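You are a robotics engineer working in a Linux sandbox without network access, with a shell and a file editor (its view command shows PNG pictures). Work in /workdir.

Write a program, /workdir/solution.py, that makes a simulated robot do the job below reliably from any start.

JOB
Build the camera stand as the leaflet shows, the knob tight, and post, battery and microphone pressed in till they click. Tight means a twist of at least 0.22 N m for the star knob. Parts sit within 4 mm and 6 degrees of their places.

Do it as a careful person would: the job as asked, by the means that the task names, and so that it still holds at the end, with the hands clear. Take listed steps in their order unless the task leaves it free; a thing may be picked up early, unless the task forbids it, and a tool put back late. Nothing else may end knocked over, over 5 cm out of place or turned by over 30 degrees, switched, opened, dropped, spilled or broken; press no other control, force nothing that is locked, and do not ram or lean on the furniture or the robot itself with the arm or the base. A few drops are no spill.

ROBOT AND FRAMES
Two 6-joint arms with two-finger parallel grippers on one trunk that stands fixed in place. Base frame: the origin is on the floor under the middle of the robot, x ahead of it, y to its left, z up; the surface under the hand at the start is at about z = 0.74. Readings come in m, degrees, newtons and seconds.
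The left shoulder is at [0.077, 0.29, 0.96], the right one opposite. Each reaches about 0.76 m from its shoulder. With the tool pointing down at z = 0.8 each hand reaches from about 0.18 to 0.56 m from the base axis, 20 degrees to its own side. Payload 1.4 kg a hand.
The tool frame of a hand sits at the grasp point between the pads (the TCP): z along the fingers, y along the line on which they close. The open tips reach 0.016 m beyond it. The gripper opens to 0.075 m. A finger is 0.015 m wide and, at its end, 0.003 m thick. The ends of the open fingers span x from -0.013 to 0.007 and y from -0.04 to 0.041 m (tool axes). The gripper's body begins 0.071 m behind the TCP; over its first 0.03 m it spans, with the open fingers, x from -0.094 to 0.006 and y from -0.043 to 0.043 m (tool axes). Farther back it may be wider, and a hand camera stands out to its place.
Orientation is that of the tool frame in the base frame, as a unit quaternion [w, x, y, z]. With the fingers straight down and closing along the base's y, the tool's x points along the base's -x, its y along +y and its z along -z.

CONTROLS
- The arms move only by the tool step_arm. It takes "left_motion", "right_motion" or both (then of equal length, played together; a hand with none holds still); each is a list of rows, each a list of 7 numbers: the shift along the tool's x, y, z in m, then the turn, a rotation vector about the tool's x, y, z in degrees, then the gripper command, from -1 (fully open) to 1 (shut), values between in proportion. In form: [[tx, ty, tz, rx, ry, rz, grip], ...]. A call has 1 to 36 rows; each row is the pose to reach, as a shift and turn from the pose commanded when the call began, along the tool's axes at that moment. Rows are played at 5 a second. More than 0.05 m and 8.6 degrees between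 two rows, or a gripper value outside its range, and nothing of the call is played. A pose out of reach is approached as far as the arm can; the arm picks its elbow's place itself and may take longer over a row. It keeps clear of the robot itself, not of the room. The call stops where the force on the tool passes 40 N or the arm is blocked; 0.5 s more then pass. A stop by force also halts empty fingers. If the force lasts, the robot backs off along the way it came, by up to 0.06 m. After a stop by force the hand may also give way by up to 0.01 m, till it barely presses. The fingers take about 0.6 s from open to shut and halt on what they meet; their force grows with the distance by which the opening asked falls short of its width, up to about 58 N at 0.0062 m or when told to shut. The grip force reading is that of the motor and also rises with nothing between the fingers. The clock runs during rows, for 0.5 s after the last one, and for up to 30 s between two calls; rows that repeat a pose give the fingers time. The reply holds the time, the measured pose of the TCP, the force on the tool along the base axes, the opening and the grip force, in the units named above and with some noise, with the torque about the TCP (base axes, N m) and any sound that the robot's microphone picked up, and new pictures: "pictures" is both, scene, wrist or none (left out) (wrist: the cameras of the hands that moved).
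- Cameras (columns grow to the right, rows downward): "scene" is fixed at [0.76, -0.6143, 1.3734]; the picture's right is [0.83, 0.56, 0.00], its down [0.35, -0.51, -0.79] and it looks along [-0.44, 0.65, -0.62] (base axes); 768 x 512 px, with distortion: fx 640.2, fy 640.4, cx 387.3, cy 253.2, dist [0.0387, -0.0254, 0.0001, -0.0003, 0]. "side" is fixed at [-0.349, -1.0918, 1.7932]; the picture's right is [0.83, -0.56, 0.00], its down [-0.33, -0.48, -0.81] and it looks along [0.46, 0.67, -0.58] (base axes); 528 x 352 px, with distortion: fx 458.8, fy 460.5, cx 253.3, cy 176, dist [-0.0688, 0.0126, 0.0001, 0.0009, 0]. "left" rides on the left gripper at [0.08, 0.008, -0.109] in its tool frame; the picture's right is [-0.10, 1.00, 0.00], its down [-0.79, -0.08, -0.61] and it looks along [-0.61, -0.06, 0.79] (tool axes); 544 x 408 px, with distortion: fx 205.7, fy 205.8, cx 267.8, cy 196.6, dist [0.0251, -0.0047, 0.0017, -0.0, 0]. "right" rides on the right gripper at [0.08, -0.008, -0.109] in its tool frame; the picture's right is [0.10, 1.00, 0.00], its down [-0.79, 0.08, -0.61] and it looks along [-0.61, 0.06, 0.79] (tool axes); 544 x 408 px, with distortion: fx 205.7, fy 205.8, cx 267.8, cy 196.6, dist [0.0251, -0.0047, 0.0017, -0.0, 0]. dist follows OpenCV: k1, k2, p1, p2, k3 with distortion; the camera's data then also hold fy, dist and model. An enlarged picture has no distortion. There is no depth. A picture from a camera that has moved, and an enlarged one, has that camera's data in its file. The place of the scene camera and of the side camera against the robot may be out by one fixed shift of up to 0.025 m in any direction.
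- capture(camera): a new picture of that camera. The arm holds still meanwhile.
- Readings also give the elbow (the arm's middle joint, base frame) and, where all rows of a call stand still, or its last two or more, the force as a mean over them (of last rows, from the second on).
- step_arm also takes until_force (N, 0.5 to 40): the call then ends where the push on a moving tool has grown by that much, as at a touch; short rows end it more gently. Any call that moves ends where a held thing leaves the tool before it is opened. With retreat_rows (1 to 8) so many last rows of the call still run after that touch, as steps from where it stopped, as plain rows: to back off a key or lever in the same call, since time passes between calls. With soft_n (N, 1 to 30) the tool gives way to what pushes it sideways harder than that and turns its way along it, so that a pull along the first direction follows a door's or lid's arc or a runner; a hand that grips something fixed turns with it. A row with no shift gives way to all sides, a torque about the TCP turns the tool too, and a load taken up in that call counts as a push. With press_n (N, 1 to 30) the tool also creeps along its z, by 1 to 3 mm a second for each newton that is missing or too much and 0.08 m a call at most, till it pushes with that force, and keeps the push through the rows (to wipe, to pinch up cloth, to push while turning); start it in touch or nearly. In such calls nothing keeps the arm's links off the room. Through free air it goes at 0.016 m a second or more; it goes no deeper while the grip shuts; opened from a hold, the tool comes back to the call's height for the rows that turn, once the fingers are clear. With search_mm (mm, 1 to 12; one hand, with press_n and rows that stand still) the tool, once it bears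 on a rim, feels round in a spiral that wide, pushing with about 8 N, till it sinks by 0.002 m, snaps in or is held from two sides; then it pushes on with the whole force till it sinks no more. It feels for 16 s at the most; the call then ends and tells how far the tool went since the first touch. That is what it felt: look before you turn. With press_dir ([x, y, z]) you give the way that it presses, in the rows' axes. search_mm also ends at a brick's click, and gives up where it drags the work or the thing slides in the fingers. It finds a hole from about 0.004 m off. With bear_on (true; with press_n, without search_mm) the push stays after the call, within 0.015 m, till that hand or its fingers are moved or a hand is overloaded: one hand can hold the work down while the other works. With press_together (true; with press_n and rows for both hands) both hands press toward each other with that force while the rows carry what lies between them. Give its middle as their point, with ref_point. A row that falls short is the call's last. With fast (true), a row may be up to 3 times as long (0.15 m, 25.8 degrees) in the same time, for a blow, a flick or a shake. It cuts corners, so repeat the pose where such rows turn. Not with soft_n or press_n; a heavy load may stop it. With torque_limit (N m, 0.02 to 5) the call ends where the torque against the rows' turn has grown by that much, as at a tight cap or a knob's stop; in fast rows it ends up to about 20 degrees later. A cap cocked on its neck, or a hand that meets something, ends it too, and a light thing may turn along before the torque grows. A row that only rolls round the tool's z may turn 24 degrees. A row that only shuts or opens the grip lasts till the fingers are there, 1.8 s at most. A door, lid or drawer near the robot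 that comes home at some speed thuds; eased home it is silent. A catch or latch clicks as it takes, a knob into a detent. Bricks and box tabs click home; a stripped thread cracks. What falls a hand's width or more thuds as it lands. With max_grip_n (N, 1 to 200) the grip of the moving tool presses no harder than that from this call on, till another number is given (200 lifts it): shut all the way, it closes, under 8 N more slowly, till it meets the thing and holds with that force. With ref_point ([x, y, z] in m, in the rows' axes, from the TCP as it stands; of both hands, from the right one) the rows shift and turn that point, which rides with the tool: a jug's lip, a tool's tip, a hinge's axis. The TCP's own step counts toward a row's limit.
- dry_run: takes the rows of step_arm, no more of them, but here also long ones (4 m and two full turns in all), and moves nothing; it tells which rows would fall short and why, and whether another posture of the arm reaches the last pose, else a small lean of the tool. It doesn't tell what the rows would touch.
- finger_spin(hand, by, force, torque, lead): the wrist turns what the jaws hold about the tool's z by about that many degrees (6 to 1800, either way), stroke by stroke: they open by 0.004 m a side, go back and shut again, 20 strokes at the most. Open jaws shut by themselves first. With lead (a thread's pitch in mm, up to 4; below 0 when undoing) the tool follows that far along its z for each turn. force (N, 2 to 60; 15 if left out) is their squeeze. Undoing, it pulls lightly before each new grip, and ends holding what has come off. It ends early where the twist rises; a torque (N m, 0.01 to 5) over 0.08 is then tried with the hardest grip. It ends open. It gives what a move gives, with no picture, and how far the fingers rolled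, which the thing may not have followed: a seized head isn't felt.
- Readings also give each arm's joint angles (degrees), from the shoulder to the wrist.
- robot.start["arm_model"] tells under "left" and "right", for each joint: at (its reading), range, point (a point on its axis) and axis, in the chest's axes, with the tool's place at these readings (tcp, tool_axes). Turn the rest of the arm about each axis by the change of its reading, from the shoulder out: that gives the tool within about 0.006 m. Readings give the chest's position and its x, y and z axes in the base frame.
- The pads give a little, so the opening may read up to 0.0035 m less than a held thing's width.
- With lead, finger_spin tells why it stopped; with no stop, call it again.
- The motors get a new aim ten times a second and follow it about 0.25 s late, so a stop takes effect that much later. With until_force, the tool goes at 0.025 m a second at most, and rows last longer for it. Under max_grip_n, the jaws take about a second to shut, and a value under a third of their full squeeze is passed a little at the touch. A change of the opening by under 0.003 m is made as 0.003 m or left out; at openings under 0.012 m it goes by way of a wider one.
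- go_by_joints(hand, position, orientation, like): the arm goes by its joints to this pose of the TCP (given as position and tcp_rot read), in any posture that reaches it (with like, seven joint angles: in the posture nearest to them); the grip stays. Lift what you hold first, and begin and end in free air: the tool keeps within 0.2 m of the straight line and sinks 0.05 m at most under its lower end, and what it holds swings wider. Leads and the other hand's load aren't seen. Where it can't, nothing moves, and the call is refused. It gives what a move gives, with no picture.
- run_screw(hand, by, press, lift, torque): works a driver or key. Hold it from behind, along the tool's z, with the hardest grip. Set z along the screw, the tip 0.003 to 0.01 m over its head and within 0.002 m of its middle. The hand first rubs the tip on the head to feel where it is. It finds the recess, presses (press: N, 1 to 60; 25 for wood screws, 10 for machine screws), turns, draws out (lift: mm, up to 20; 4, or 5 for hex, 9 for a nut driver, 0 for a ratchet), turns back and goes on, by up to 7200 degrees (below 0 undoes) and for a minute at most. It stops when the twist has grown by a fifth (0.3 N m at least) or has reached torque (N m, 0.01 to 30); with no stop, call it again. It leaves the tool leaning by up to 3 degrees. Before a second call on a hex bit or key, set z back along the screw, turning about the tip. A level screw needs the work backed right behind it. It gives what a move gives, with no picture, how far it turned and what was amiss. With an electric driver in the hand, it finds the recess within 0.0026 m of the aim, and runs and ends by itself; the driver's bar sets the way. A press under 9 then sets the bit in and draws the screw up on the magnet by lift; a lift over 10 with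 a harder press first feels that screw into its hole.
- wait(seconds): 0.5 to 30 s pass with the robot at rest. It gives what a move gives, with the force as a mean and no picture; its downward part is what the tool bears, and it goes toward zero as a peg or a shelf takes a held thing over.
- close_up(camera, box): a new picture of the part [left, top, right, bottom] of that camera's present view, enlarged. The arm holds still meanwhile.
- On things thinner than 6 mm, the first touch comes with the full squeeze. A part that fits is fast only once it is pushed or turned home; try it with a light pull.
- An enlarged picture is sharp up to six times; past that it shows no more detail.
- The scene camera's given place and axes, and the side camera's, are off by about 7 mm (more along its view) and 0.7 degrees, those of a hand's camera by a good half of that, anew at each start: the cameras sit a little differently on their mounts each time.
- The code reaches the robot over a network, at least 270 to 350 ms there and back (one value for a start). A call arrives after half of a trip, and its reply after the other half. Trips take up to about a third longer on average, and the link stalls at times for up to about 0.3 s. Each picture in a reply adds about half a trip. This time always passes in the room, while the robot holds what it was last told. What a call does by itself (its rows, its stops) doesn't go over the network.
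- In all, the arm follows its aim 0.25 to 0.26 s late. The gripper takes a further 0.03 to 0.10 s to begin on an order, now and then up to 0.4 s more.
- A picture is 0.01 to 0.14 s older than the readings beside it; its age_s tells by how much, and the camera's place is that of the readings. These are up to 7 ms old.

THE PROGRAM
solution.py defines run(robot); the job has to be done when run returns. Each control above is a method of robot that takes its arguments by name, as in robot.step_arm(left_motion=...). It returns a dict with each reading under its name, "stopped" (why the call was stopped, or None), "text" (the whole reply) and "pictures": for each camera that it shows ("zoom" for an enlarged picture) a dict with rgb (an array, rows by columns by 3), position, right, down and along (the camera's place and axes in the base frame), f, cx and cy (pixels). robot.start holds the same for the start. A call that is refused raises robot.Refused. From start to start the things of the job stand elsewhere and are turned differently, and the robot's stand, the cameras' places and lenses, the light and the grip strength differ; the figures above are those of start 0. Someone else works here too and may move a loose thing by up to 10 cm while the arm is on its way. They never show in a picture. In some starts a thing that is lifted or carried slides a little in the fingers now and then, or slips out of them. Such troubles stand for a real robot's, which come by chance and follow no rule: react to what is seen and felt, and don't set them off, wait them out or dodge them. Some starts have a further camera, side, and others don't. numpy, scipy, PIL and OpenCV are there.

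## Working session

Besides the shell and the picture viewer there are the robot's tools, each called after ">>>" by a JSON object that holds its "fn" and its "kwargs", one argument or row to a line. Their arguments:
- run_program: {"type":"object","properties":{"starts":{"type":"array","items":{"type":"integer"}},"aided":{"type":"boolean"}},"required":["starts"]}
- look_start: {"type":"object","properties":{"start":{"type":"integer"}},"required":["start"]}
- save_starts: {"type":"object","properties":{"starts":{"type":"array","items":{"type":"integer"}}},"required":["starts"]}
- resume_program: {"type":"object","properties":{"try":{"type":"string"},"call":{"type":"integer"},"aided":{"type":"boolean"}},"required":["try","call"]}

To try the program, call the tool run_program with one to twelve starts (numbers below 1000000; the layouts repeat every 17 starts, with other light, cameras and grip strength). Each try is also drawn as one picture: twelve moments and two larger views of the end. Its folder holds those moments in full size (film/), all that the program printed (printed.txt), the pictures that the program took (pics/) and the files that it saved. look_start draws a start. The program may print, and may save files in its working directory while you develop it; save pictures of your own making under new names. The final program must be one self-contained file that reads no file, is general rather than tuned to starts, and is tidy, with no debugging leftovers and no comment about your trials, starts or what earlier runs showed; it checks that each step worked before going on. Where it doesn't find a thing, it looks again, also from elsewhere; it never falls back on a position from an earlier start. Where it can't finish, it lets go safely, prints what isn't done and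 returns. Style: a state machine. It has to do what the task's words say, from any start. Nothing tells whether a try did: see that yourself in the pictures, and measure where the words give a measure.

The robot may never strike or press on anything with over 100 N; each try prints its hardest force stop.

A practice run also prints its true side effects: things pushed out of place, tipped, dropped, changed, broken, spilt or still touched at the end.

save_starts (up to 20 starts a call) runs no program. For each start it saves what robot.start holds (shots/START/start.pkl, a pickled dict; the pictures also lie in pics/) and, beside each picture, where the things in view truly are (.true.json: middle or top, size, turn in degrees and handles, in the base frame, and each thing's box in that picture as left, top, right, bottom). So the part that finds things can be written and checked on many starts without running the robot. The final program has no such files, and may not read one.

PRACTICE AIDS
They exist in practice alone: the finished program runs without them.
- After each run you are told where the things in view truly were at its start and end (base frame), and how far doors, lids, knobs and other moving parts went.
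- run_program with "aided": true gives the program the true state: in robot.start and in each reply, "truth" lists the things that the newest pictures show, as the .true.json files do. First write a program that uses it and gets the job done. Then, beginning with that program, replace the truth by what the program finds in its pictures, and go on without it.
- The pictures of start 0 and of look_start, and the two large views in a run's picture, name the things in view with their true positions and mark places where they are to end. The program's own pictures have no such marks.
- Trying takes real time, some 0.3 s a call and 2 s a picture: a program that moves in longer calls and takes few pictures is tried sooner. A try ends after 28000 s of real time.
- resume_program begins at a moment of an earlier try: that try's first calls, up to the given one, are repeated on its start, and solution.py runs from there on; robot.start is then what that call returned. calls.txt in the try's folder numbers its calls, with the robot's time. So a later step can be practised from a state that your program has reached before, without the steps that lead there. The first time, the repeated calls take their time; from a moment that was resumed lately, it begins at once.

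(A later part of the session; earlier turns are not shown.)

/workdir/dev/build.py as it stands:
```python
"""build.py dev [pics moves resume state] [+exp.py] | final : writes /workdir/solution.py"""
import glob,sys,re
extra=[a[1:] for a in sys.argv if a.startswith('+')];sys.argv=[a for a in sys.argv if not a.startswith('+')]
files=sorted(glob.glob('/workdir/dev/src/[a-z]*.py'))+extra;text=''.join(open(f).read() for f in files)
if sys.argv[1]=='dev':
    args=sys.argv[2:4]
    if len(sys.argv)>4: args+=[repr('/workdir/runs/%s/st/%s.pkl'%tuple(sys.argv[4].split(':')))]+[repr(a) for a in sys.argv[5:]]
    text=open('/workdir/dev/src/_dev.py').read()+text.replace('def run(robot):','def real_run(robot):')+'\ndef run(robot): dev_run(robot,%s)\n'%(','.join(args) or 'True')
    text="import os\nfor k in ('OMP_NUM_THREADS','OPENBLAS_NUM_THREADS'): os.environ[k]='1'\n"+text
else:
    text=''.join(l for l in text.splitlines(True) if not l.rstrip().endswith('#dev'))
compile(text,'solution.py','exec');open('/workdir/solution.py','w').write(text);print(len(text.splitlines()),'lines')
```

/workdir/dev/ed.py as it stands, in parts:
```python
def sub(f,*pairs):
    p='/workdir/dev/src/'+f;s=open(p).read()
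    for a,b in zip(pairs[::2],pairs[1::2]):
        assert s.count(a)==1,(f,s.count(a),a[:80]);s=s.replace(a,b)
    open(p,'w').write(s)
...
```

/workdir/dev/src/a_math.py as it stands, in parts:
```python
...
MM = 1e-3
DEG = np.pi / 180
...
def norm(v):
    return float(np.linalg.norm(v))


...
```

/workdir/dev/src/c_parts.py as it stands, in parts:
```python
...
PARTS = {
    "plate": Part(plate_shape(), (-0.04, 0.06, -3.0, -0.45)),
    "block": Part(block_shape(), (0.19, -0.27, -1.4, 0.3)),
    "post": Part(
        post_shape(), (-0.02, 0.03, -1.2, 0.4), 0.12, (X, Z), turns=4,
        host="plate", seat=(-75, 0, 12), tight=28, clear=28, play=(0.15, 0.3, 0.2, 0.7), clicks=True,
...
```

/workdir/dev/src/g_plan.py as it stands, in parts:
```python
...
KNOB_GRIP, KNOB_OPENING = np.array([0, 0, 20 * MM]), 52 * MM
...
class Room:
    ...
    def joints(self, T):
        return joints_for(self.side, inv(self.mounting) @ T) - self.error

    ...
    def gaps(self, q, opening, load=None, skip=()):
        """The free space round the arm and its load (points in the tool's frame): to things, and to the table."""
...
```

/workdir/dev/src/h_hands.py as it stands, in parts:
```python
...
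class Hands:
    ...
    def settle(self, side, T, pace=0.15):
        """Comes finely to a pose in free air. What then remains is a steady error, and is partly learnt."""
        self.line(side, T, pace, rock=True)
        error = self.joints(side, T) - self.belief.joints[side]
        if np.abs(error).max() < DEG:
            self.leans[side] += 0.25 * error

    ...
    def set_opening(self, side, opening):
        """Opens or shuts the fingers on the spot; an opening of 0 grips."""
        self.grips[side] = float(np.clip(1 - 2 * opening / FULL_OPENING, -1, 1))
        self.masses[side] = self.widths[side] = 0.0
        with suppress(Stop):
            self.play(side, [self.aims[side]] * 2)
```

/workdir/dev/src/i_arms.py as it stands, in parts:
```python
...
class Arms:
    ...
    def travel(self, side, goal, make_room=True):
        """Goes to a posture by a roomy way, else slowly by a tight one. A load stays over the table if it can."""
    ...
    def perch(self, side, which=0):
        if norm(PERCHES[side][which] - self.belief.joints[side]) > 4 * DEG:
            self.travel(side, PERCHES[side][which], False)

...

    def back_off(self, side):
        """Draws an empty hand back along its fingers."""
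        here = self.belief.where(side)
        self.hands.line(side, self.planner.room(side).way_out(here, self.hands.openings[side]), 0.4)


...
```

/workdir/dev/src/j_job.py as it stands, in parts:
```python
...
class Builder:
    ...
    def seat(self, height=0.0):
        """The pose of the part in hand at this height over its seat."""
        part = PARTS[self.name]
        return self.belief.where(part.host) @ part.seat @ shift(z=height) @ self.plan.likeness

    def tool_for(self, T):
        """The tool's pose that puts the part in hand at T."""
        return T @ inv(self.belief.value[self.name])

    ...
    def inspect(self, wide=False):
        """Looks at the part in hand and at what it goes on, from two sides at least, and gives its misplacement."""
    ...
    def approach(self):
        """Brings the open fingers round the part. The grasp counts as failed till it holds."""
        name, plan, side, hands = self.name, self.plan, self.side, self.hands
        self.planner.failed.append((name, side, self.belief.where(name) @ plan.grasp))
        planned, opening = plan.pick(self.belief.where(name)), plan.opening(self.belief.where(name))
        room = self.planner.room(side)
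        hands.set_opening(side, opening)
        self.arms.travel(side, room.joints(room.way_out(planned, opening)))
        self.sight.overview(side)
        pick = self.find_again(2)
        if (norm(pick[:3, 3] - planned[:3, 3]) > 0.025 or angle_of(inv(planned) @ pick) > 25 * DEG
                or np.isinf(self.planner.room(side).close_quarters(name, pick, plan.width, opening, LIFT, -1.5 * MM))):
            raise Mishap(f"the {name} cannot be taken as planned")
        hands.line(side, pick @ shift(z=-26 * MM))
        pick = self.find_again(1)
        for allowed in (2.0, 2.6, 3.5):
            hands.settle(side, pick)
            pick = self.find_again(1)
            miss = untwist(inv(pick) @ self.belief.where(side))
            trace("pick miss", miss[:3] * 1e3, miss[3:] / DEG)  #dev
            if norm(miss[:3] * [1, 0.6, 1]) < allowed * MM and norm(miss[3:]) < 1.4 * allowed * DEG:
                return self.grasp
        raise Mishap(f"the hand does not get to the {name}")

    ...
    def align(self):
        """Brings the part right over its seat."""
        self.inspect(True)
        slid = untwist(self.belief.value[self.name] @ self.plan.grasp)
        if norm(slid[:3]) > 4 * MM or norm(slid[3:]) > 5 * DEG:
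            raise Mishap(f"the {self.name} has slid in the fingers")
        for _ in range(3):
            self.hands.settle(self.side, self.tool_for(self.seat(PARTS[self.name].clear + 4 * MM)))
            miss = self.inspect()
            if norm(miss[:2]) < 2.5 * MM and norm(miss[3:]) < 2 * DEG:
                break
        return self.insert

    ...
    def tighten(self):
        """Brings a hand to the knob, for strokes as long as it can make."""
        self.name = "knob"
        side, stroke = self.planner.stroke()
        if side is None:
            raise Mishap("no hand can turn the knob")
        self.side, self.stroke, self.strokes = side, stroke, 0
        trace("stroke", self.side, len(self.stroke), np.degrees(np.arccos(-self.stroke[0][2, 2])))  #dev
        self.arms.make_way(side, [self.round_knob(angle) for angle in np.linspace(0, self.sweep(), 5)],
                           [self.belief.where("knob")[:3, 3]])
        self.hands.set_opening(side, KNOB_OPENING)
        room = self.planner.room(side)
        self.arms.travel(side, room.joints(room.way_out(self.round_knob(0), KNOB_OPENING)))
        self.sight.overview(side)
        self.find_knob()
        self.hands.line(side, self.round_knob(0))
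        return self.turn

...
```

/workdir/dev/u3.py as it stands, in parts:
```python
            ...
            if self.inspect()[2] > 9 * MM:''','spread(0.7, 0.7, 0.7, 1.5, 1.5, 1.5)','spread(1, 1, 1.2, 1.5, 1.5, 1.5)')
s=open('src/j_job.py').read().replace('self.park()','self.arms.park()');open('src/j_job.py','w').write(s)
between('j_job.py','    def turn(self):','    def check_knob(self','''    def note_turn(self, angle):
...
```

```bash
cd /workdir; grep -nE '!!|left the tool|leant|thud|out of reach' runs/026_start84/log.txt | cut -c1-260; grep -n '== release camera' runs/026_start84/log.txt; awk '/== release camera/{f=1} f{print; n++} n>60{exit}' runs/026_start84/log.txt | grep -v '  fit' | cut -c1-240
```

```text
339:318 !! MISHAP the knob is not where it was
565:806     mv r 14 [362.8 -62.5 994.5] lead [ -9.67 -12.11  60.7  -38.37  -6.08 -30.22] F [-1.2  0.  -0.6] w46.7 stopped in row 4 (right hand): the held thing left the tool; the commanded pose is now the measured one
566:809 !! MISHAP stopped in row 4 (right hand): the held thing left the tool; the commanded pose is now the measured one
548:795 == release camera call 363
795 == release camera call 363
798 == check_seat camera call 367
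798 seated camera [ 1.4  -0.16  3.21] [-0.15  0.06  0.32]
798 belief plate [374.0, 4.0, 760.0] -87 block [439.0, 173.0, 757.0] -80 post [371.0, 79.0, 842.0] -87 lamp [374.0, 9.0, 862.0] -87 spacer [371.0, 79.0, 886.0] -87 arm [374.0, 15.0, 910.0] -87 knob [371.0, 79.0, 932.0] 147 camera [376.0, -3
798 == next_step camera call 367
798 == look_ahead battery call 368
798 == choose battery call 368
798   carry True k=6 [ 270. -148.  783.] table 14 plate 29 [ 376.  -36. 1001.] camera 9 plate 50
798 plan battery 0 False ('right', 1.68, 0.032, [-5.0, 0.0, 29.0], 'skew', 0, 'tilt', 23, None)
798 == approach battery call 368
804 route right 1.0 60 3 False 
806     mv r 14 [362.8 -62.5 994.5] lead [ -9.67 -12.11  60.7  -38.37  -6.08 -30.22] F [-1.2  0.  -0.6] w46.7 stopped in row 4 (right hand): the held thing left the tool; the commanded pose is now the measured one
809 !! MISHAP stopped in row 4 (right hand): the held thing left the tool; the commanded pose is now the measured one
809 == recover battery call 372
812 == next_step battery call 374
812 == look_ahead battery call 375
812 == choose battery call 375
812   carry True k=6 [ 270. -148.  783.] table 14 plate 29 [ 376.  -36. 1001.] camera 9 plate 50
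812 plan battery 0 False ('right', 1.68, 0.032, [-5.0, 0.0, 29.0], 'skew', 0, 'tilt', 23, None)
812 == approach battery call 375
816 route right 1.0 60 2 False 
819 mark battery 1 0.79 2.41
824 mark battery 1 0.8 3.02
828 mark battery 1 0.78 3.58
828 pick miss [-0.98 -1.93 -1.33] [ 0.34 -0.07  0.13]
833 mark battery 1 0.84 4.13
833 pick miss [-1.18 -0.59 -0.34] [-0.02  0.03  0.01]
833 == grasp battery call 386
836 grasped 0.0308 0.032
838 == carry battery call 388
838 mark battery 1 0.8 4.69
838   carry True k=6 [ 271. -145.  786.] table 17 plate 28 [ 376.  -34. 1001.] camera 9 plate 50
838 plan battery 0 False ('right', 0.67, 0.032, [-3.0, -0.0, 29.0], 'skew', 0, 'tilt', 23, None)
838 route right 1.0 60 3 True 
844 == align battery call 392
844 mark battery 1 0.87 5.25
844 mark battery 1 0.88 5.95
844 misplaced [ 0.22 -2.87 16.64] [-0.42 -0.6   0.13] sigma [0.44 0.14 0.42] [True, True] [True, True]
```

```bash
cd /workdir/dev; cp -r src src_bak6; cat > /tmp/e1.py <<'EOF'
from ed import sub
sub('src/i_arms.py',
'''    def back_off(self, side):
''','''    def open_to(self, side, opening):
        """Sets the opening of an empty hand, at a place where its fingers have room for that."""
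        if self.planner.room(side).gaps(self.belief.joints[side], opening)[0] < 3 * MM:
            self.perch(side)
        self.hands.set_opening(side, opening)

    def back_off(self, side):
''')
sub('src/j_job.py',
'''        room = self.planner.room(side)
        hands.set_opening(side, opening)
        self.arms.travel(''','''        self.arms.open_to(side, opening)
        room = self.planner.room(side)
        self.arms.travel(''',
'''        self.hands.set_opening(side, KNOB_OPENING)
        room = self.planner.room(side)
''','''        self.arms.open_to(side, KNOB_OPENING)
        room = self.planner.room(side)
''',
'''        for _ in range(3):
            self.hands.settle(self.side, self.tool_for(self.seat(PARTS[self.name].clear + 4 * MM)))
            miss = self.inspect()
            if norm(miss[:2]) < 2.5 * MM and norm(miss[3:]) < 2 * DEG:
''','''        height = PARTS[self.name].clear + 4 * MM
        for _ in range(3):
            self.hands.settle(self.side, self.tool_for(self.seat(height)))
            miss = self.inspect()
            if norm(miss[:2]) < 2.5 * MM and abs(miss[2] - height) < 4 * MM and norm(miss[3:]) < 2 * DEG:
''')
EOF
cat ed.py; PYTHONPATH=. python3 /tmp/e1.py; diff -r src src_bak6; python3 lint.py; ls /workdir/runs/026_start81/st | sort -n | tr '\n' ' '; grep -nE '^[0-9]+ (==|!!)' /workdir/runs/026_start81/log.txt | tail -90 | head -50
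```

```text
def sub(f,*pairs):
    p='/workdir/dev/src/'+f;s=open(p).read()
    for a,b in zip(pairs[::2],pairs[1::2]):
        assert s.count(a)==1,(f,s.count(a),a[:80]);s=s.replace(a,b)
    open(p,'w').write(s)
def between(f,a,b,new):
    p='/workdir/dev/src/'+f;s=open(p).read();assert s.count(a)==1,(f,s.count(a),a);i=s.index(a);j=s.index(b,i) if b else len(s)
    open(p,'w').write(s[:i]+new+s[j:])
attrs never read set()
undefined set()
28.pkl 40.pkl 44.pkl 52.pkl 59.pkl 73.pkl 87.pkl 98.pkl 102.pkl 118.pkl 130.pkl 134.pkl 148.pkl 159.pkl 163.pkl 177.pkl 188.pkl 192.pkl 207.pkl 213.pkl 221.pkl 227.pkl 234.pkl 240.pkl 249.pkl 255.pkl 261.pkl 268.pkl 277.pkl 283.pkl 289.pkl 296.pkl 305.pkl 313.pkl 325.pkl 337.pkl 341.pkl 355.pkl 369.pkl 374.pkl 405.pkl 414.pkl 417.pkl 426.pkl 429.pkl 437.pkl 440.pkl 448.pkl 451.pkl 459.pkl 462.pkl 470.pkl 473.pkl 481.pkl 484.pkl 490.pkl 493.pkl 499.pkl 502.pkl 509.pkl 446:575 == turn knob call 268
451:598 == turn knob call 277
454:615 == turn knob call 283
457:633 == turn knob call 289
460:654 == turn knob call 296
465:676 == turn knob call 305
470:700 == turn knob call 313
476:717 == check_knob knob call 321
484:720 == next_step knob call 324
487:720 == look_ahead camera call 325
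488:720 == choose camera call 325
492:726 == approach camera call 326
500:740 == grasp camera call 335
502:744 == carry camera call 337
510:754 == align camera call 341
521:760 == insert camera call 346
524:776 == lower camera call 348
526:780 == release camera call 349
532:785 == check_seat camera call 354
535:785 == next_step camera call 354
538:785 == look_ahead camera call 355
539:785 == choose camera call 355
542:785 == approach camera call 355
556:806 == grasp camera call 367
558:811 == carry camera call 369
565:823 !! MISHAP stopped in row 29 (right hand): the held thing left the tool; the commanded pose is now the measured one
566:823 == recover camera call 374
567:824 == retrieve camera call 375
732:859 == next_step camera call 404
735:859 == look_ahead camera call 405
736:859 == choose camera call 405
740:904 == approach camera call 406
748:928 !! MISHAP out of reach
749:928 == recover camera call 414
750:934 == next_step camera call 416
753:934 == look_ahead camera call 417
754:934 == choose camera call 417
758:939 == approach camera call 418
767:947 !! MISHAP out of reach
768:947 == recover camera call 426
769:951 == next_step camera call 428
772:951 == look_ahead camera call 429
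773:951 == choose camera call 429
776:951 == approach camera call 429
785:961 !! MISHAP out of reach
786:961 == recover camera call 437
787:966 == next_step camera call 439
790:966 == look_ahead camera call 440
791:966 == choose camera call 440
794:966 == approach camera call 440Traceback (most recent call last):
  File "/tmp/e1.py", line 2, in <module>
    sub('src/i_arms.py',
    ~~~^^^^^^^^^^^^^^^^^
    '''    def back_off(self, side):
    ^^^^^^^^^^^^^^^^^^^^^^^^^^^^^^^^
    ...<6 lines>...
        def back_off(self, side):
        ^^^^^^^^^^^^^^^^^^^^^^^^^
    ''')
    ^^^^
  File "/workdir/dev/ed.py", line 2, in sub
    p='/workdir/dev/src/'+f;s=open(p).read()
                              ~~~~^^^
FileNotFoundError: [Errno 2] No such file or directory: '/workdir/dev/src/src/i_arms.py'
```

```bash
cd /workdir/dev; sed -i "s#'src/#'#" /tmp/e1.py; PYTHONPATH=. python3 /tmp/e1.py; diff -r src src_bak6; python3 lint.py; python3 build.py dev True False 026_start81:405
```

```text
diff -r src/i_arms.py src_bak6/i_arms.py
63,68d62
<     def open_to(self, side, opening):
<         """Sets the opening of an empty hand, at a place where its fingers have room for that."""
<         if self.planner.room(side).gaps(self.belief.joints[side], opening)[0] < 3 * MM:
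<             self.perch(side)
<         self.hands.set_opening(side, opening)
< 
diff -r src/j_job.py src_bak6/j_job.py
178d177
<         self.arms.open_to(side, opening)
179a179
>         hands.set_opening(side, opening)
253d252
<         height = PARTS[self.name].clear + 4 * MM
255c254
<             self.hands.settle(self.side, self.tool_for(self.seat(height)))
---
>             self.hands.settle(self.side, self.tool_for(self.seat(PARTS[self.name].clear + 4 * MM)))
257c256
<             if norm(miss[:2]) < 2.5 * MM and abs(miss[2] - height) < 4 * MM and norm(miss[3:]) < 2 * DEG:
---
>             if norm(miss[:2]) < 2.5 * MM and norm(miss[3:]) < 2 * DEG:
350c349
<         self.arms.open_to(side, KNOB_OPENING)
---
>         self.hands.set_opening(side, KNOB_OPENING)
attrs never read set()
undefined set()
3008 lines
```

>>> {"fn": "resume_program", "kwargs": {
  "try": "026_start81",
  "call": 405
}}

```text
start 81: the program ran to its end; ended at 1265 s after 174 calls; force stops 0; side effects: none; picture: runs/027_start81/film.png
truly, at the start (base frame, m): stand plate middle [0.441, -0.021, 0.76], turned -91.0 degrees; ring lamp middle [0.607, -0.011, 0.75], turned 91.0 degrees; square spacer middle [0.338, 0.148, 0.754], turned 166.0 degrees; camera arm middle [0.303, -0.089, 0.75], turned -72.0 degrees; video camera middle [0.537, -0.192, 0.78], turned -25.0 degrees; square post middle [0.619, 0.199, 0.838], turned -98.0 degrees; star knob middle [0.375, 0.221, 0.753], turned -31.0 degrees; camera battery middle [0.283, -0.213, 0.75], turned 90.0 degrees; microphone middle [0.541, 0.17, 0.75], turned 97.0 degrees; post block middle [0.587, 0.203, 0.757], turned -98.0 degrees; swap box lid flap middle [0.44, -0.348, 0.741], turned to 0.0 degrees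 (shut 90.0, open 0.0); swap box left lid wing middle [0.324, -0.451, 0.741], turned to 0.0 degrees (shut 90.0, open 0.0); swap box lid middle [0.44, -0.454, 0.741], turned to 0.0 degrees (shut 90.0, open 0.0)
truly, at the end (base frame, m): stand plate middle [0.441, -0.021, 0.76], turned -91.0 degrees; ring lamp middle [0.441, -0.016, 0.862], turned -91.0 degrees; square spacer middle [0.443, 0.054, 0.886], turned 179.0 degrees; camera arm middle [0.442, -0.009, 0.91], turned -91.0 degrees; video camera middle [0.442, -0.056, 0.922], turned -91.0 degrees; square post middle [0.443, 0.054, 0.842], turned -91.0 degrees; star knob middle [0.443, 0.054, 0.933], turned -158.0 degrees; camera battery middle [0.442, -0.056, 0.966], turned 89.0 degrees; microphone middle [0.49, -0.099, 0.802], turned -85.0 degrees; swap box lid flap middle [0.44, -0.348, 0.741], turned to 0.0 degrees (shut 90.0, open 0.0); swap box left lid wing middle [0.324, -0.451, 0.741], turned to 0.0 degrees (shut 90.0, open 0.0); swap box lid middle [0.44, -0.454, 0.741], turned to 0.0 degrees (shut 90.0, open 0.0); post block middle [0.586, 0.204, 0.757], turned -98.0 degrees; swap box left back ear middle [0.314, -0.566, 0.741], turned to 0.0 degrees (shut 90.0, open 0.0); swap box right lid wing middle [0.556, -0.451, 0.741], turned to 0.0 degrees (shut 90.0, open 0.0)
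truly, parts that move: swap box lid flap turns from 90 (shut) to 0 (open) degrees: 0 at the start, 0 to 0 on the way, 0 at the end; swap box left lid wing turns from 90 (shut) to 0 (open) degrees: 0 at the start, 0 to 0 on the way, 0 at the end; swap box lid turns from 90 (shut) to 0 (open) degrees: 0 at the start, 0 to 0 on the way, 0 at the end; swap box left back ear turns from 90 (shut) to 0 (open) degrees: 0 at the start, 0 to 0 on the way, 0 at the end; swap box right lid wing turns from 90 (shut) to 0 (open) degrees: 0 at the start, 0 to 0 on the way, 0 at the end; swap box right back ear turns from 90 (shut) to 0 (open) degrees: 0 at the start, 0 to 0 on the way, 0 at the end; swap box back wall turns from 90 (shut) to 0 (open) degrees: -0 at the start, -0 to -0 on the way, -0 at the end
```

```bash
cd /workdir; grep -vE '  fit|mark |belief' runs/027_start81/log.txt | cut -c1-200 | head -90; cd dev; python3 build.py dev True False
```

```text
0 == choose camera call 405
0   carry True k=1 [ 307. -220.  784.] battery -3 table 16 [431. -53. 980.] arm 9 lamp 44
0 plan camera 0 False ('left', 8.56, 0.056, [0.0, -4.0, 53.0], 'skew', -10, 'tilt', 14, None)
0 route right 1.0 60 1 False 
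905 == approach camera call 406
906 route left 1.0 60 4 False 
926 pick miss [ 1.82 -1.9  -0.8 ] [-0.04 -0.33 -0.57]
931 pick miss [-1.56 -3.94  6.42] [ 0.35 -0.64 -0.29]
935   shifted camera camera
935 pick miss [-0.55 -1.61  0.77] [ 0.06 -0.4  -0.21]
935 == grasp camera call 421
938 grasped 0.0571 0.056
940 == carry camera call 423
940   carry True k=1 [ 308. -215.  777.] battery -6 table 10 [431. -53. 983.] arm 9 lamp 45
940 plan camera 0 False ('left', 4.6, 0.056, [0.0, -3.0, 56.0], 'skew', 0, 'tilt', 13, None)
940 route left 1.0 60 None True k=0 [ 308. -215.  777.] battery -6 table 10 [432. -54. 982.] arm 8 mate 44
940 route left 0.7 100 3 True 
960 == align camera call 428
960 misplaced [-3.55  0.11 37.32] [-1.1   1.06 -0.06] sigma [0.19 0.26 0.15] [True, True] [True, True]
966 misplaced [-1.24 -0.65 33.01] [-1.2   0.97  0.18] sigma [0.16 0.2  0.1 ] [True, False, True] [True, True, True]
973 misplaced [-2.83 -2.1  32.64] [-1.3   1.01  0.23] sigma [0.13 0.15 0.1 ] [True, True] [True, True]
979 misplaced [-2.2  -1.02 32.82] [-1.04  0.84  0.05] sigma [0.11 0.16 0.1 ] [True, False, True] [True, True, True]
979 == insert camera call 441
987 sunk [-0.65 -0.64  8.32] [ 1.3 -0.7 -2.4]
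996 wiggled [-0.21 -2.04  1.85] [ 2.  -0.2 -0.9]
996 == lower camera call 444
1000 home [0.46 1.34 1.12] [-0.6  0.6  0.7]
1000 == release camera call 445
1005 == check_seat camera call 450
1005 seated camera [1.5  0.55 1.18] [-0.33 -0.21  0.35]
1005 == next_step camera call 450
1005 gone battery
1005 guesses scene battery 0.0 [(0.46, [258.0, -209.0]), (0.19, [279.0, -212.0]), (0.13, [255.0, -236.0]), (0.12, [255.0, -176.0])]
1005 verdicts battery 0.82 [None, None, True] up [-0.  0.  1.]
1005 == look_ahead battery call 456
1005 == choose battery call 456
1005   carry True k=4 [ 258. -214.  783.] table 14 trunk 32 [ 436.  -59. 1000.] camera 9 plate 50
1005 plan battery 0 False ('right', 1.81, 0.032, [-5.0, 0.0, 29.0], 'skew', 0, 'tilt', 22, None)
1005 route left 1.0 60 2 False 
1016 == approach battery call 457
1018 route right 1.0 60 1 False 
1031 pick miss [-0.79 -0.29 -0.04] [-0.22 -0.13 -0.09]
1031 == grasp battery call 466
1033 grasped 0.0309 0.032
1035 == carry battery call 468
1035   carry True k=0 [ 259. -213.  784.] table 15 trunk 34 [ 518. -263.  782.] table 14 slope 31
1035 plan battery 0 False ('right', 4.68, 0.032, [-4.0, -0.0, 28.0], 'skew', 0, 'tilt', 23, [0.52, -0.26])
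1035 route right 1.0 60 2 True 
1042 == set_down battery call 472
1053 == next_step battery call 481
1053 == look_ahead battery call 482
1053 == choose battery call 482
1053   carry True k=1 [ 517. -258.  783.] table 14 slope 31 [ 432.  -54. 1000.] camera 9 plate 50
1053 plan battery 0 False ('right', 1.55, 0.042, [0.0, 5.0, 29.0], 'skew', 0, 'tilt', 23, None)
1053 == approach battery call 482
1058 route right 1.0 60 2 False 
1073 pick miss [ 0.1  -0.9  -0.21] [0.2  0.09 0.1 ]
1073 == grasp battery call 492
1075 grasped 0.0408 0.042
1077 == carry battery call 494
1077   carry True k=1 [ 517. -258.  784.] table 15 slope 31 [ 432.  -54. 1000.] camera 9 plate 50
1077 plan battery 0 False ('right', 0.66, 0.042, [-0.0, 5.0, 28.0], 'skew', 0, 'tilt', 23, None)
1077 route right 1.0 60 2 True 
1085 == align battery call 498
1085 misplaced [ 1.51  0.84 15.83] [ 0.22 -0.11 -0.05] sigma [0.1  0.12 0.14] [True, True] [True, True]
1091 misplaced [-0.52  0.6  11.63] [0.12 0.03 0.19] sigma [0.08 0.1  0.11] [True, True] [True, True]
1091 == insert battery call 503
1097 sunk [-0.44  1.11  7.96] [-1.5 -0.9 -0.4]
1105 wiggled [ 0.06 -0.14  3.05] [0.4 0.1 0.6]
1105 misplaced [ 0.36 -0.57  2.48] [-0.1  -0.22  0.03] sigma [0.1  0.14 0.12] [True, None, True] [True, True, True]
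1105 == press battery call 508
1112     mv r 18 [432.5 -53.7 985.5] lead [-0.05  0.18  0.58  0.36 -0.06 -0.01] F [4.9 2.4 3.6] w40.8 heard: snap
1112 push 19 [-0.7   0.09  1.75] [-0.03 -0.19  0.1 ] heard: snap
1112 == release battery call 509
1117 == check_seat battery call 514
1117 seated battery [-0.11  0.05  0.81] [ 0.89  0.29 -0.06]
1117 == next_step battery call 514
1117 == look_ahead microphone call 515
1117 == choose microphone call 515
1117   carry True k=5 [559. 156. 779.] block 4 table 14 [303.  81. 780.] trunk 8 table 14
1117 plan microphone 0 False ('left', 11.68, 0.025, [13.0, 7.0, 77.0], 'skew', 0, 'tilt', 32, [0.31, 0.16])
1117 route right 1.0 60 1 False 
1129 == approach microphone call 516
1131 route left 1.0 60 1 False 
1145 pick miss [0.1  0.38 0.48] [ 0.02  0.11 -0.35]
1145 == grasp microphone call 526
1147 grasped 0.0241 0.025
1149 == carry microphone call 528
1149   carry True k=5 [559. 157. 778.] block 4 table 13 [303.  81. 779.] trunk 9 table 14
1149 plan microphone 0 False ('left', 7.4, 0.025, [12.0, 7.0, 77.0], 'skew', 0, 'tilt', 32, [0.31, 0.16])
3008 lines
```

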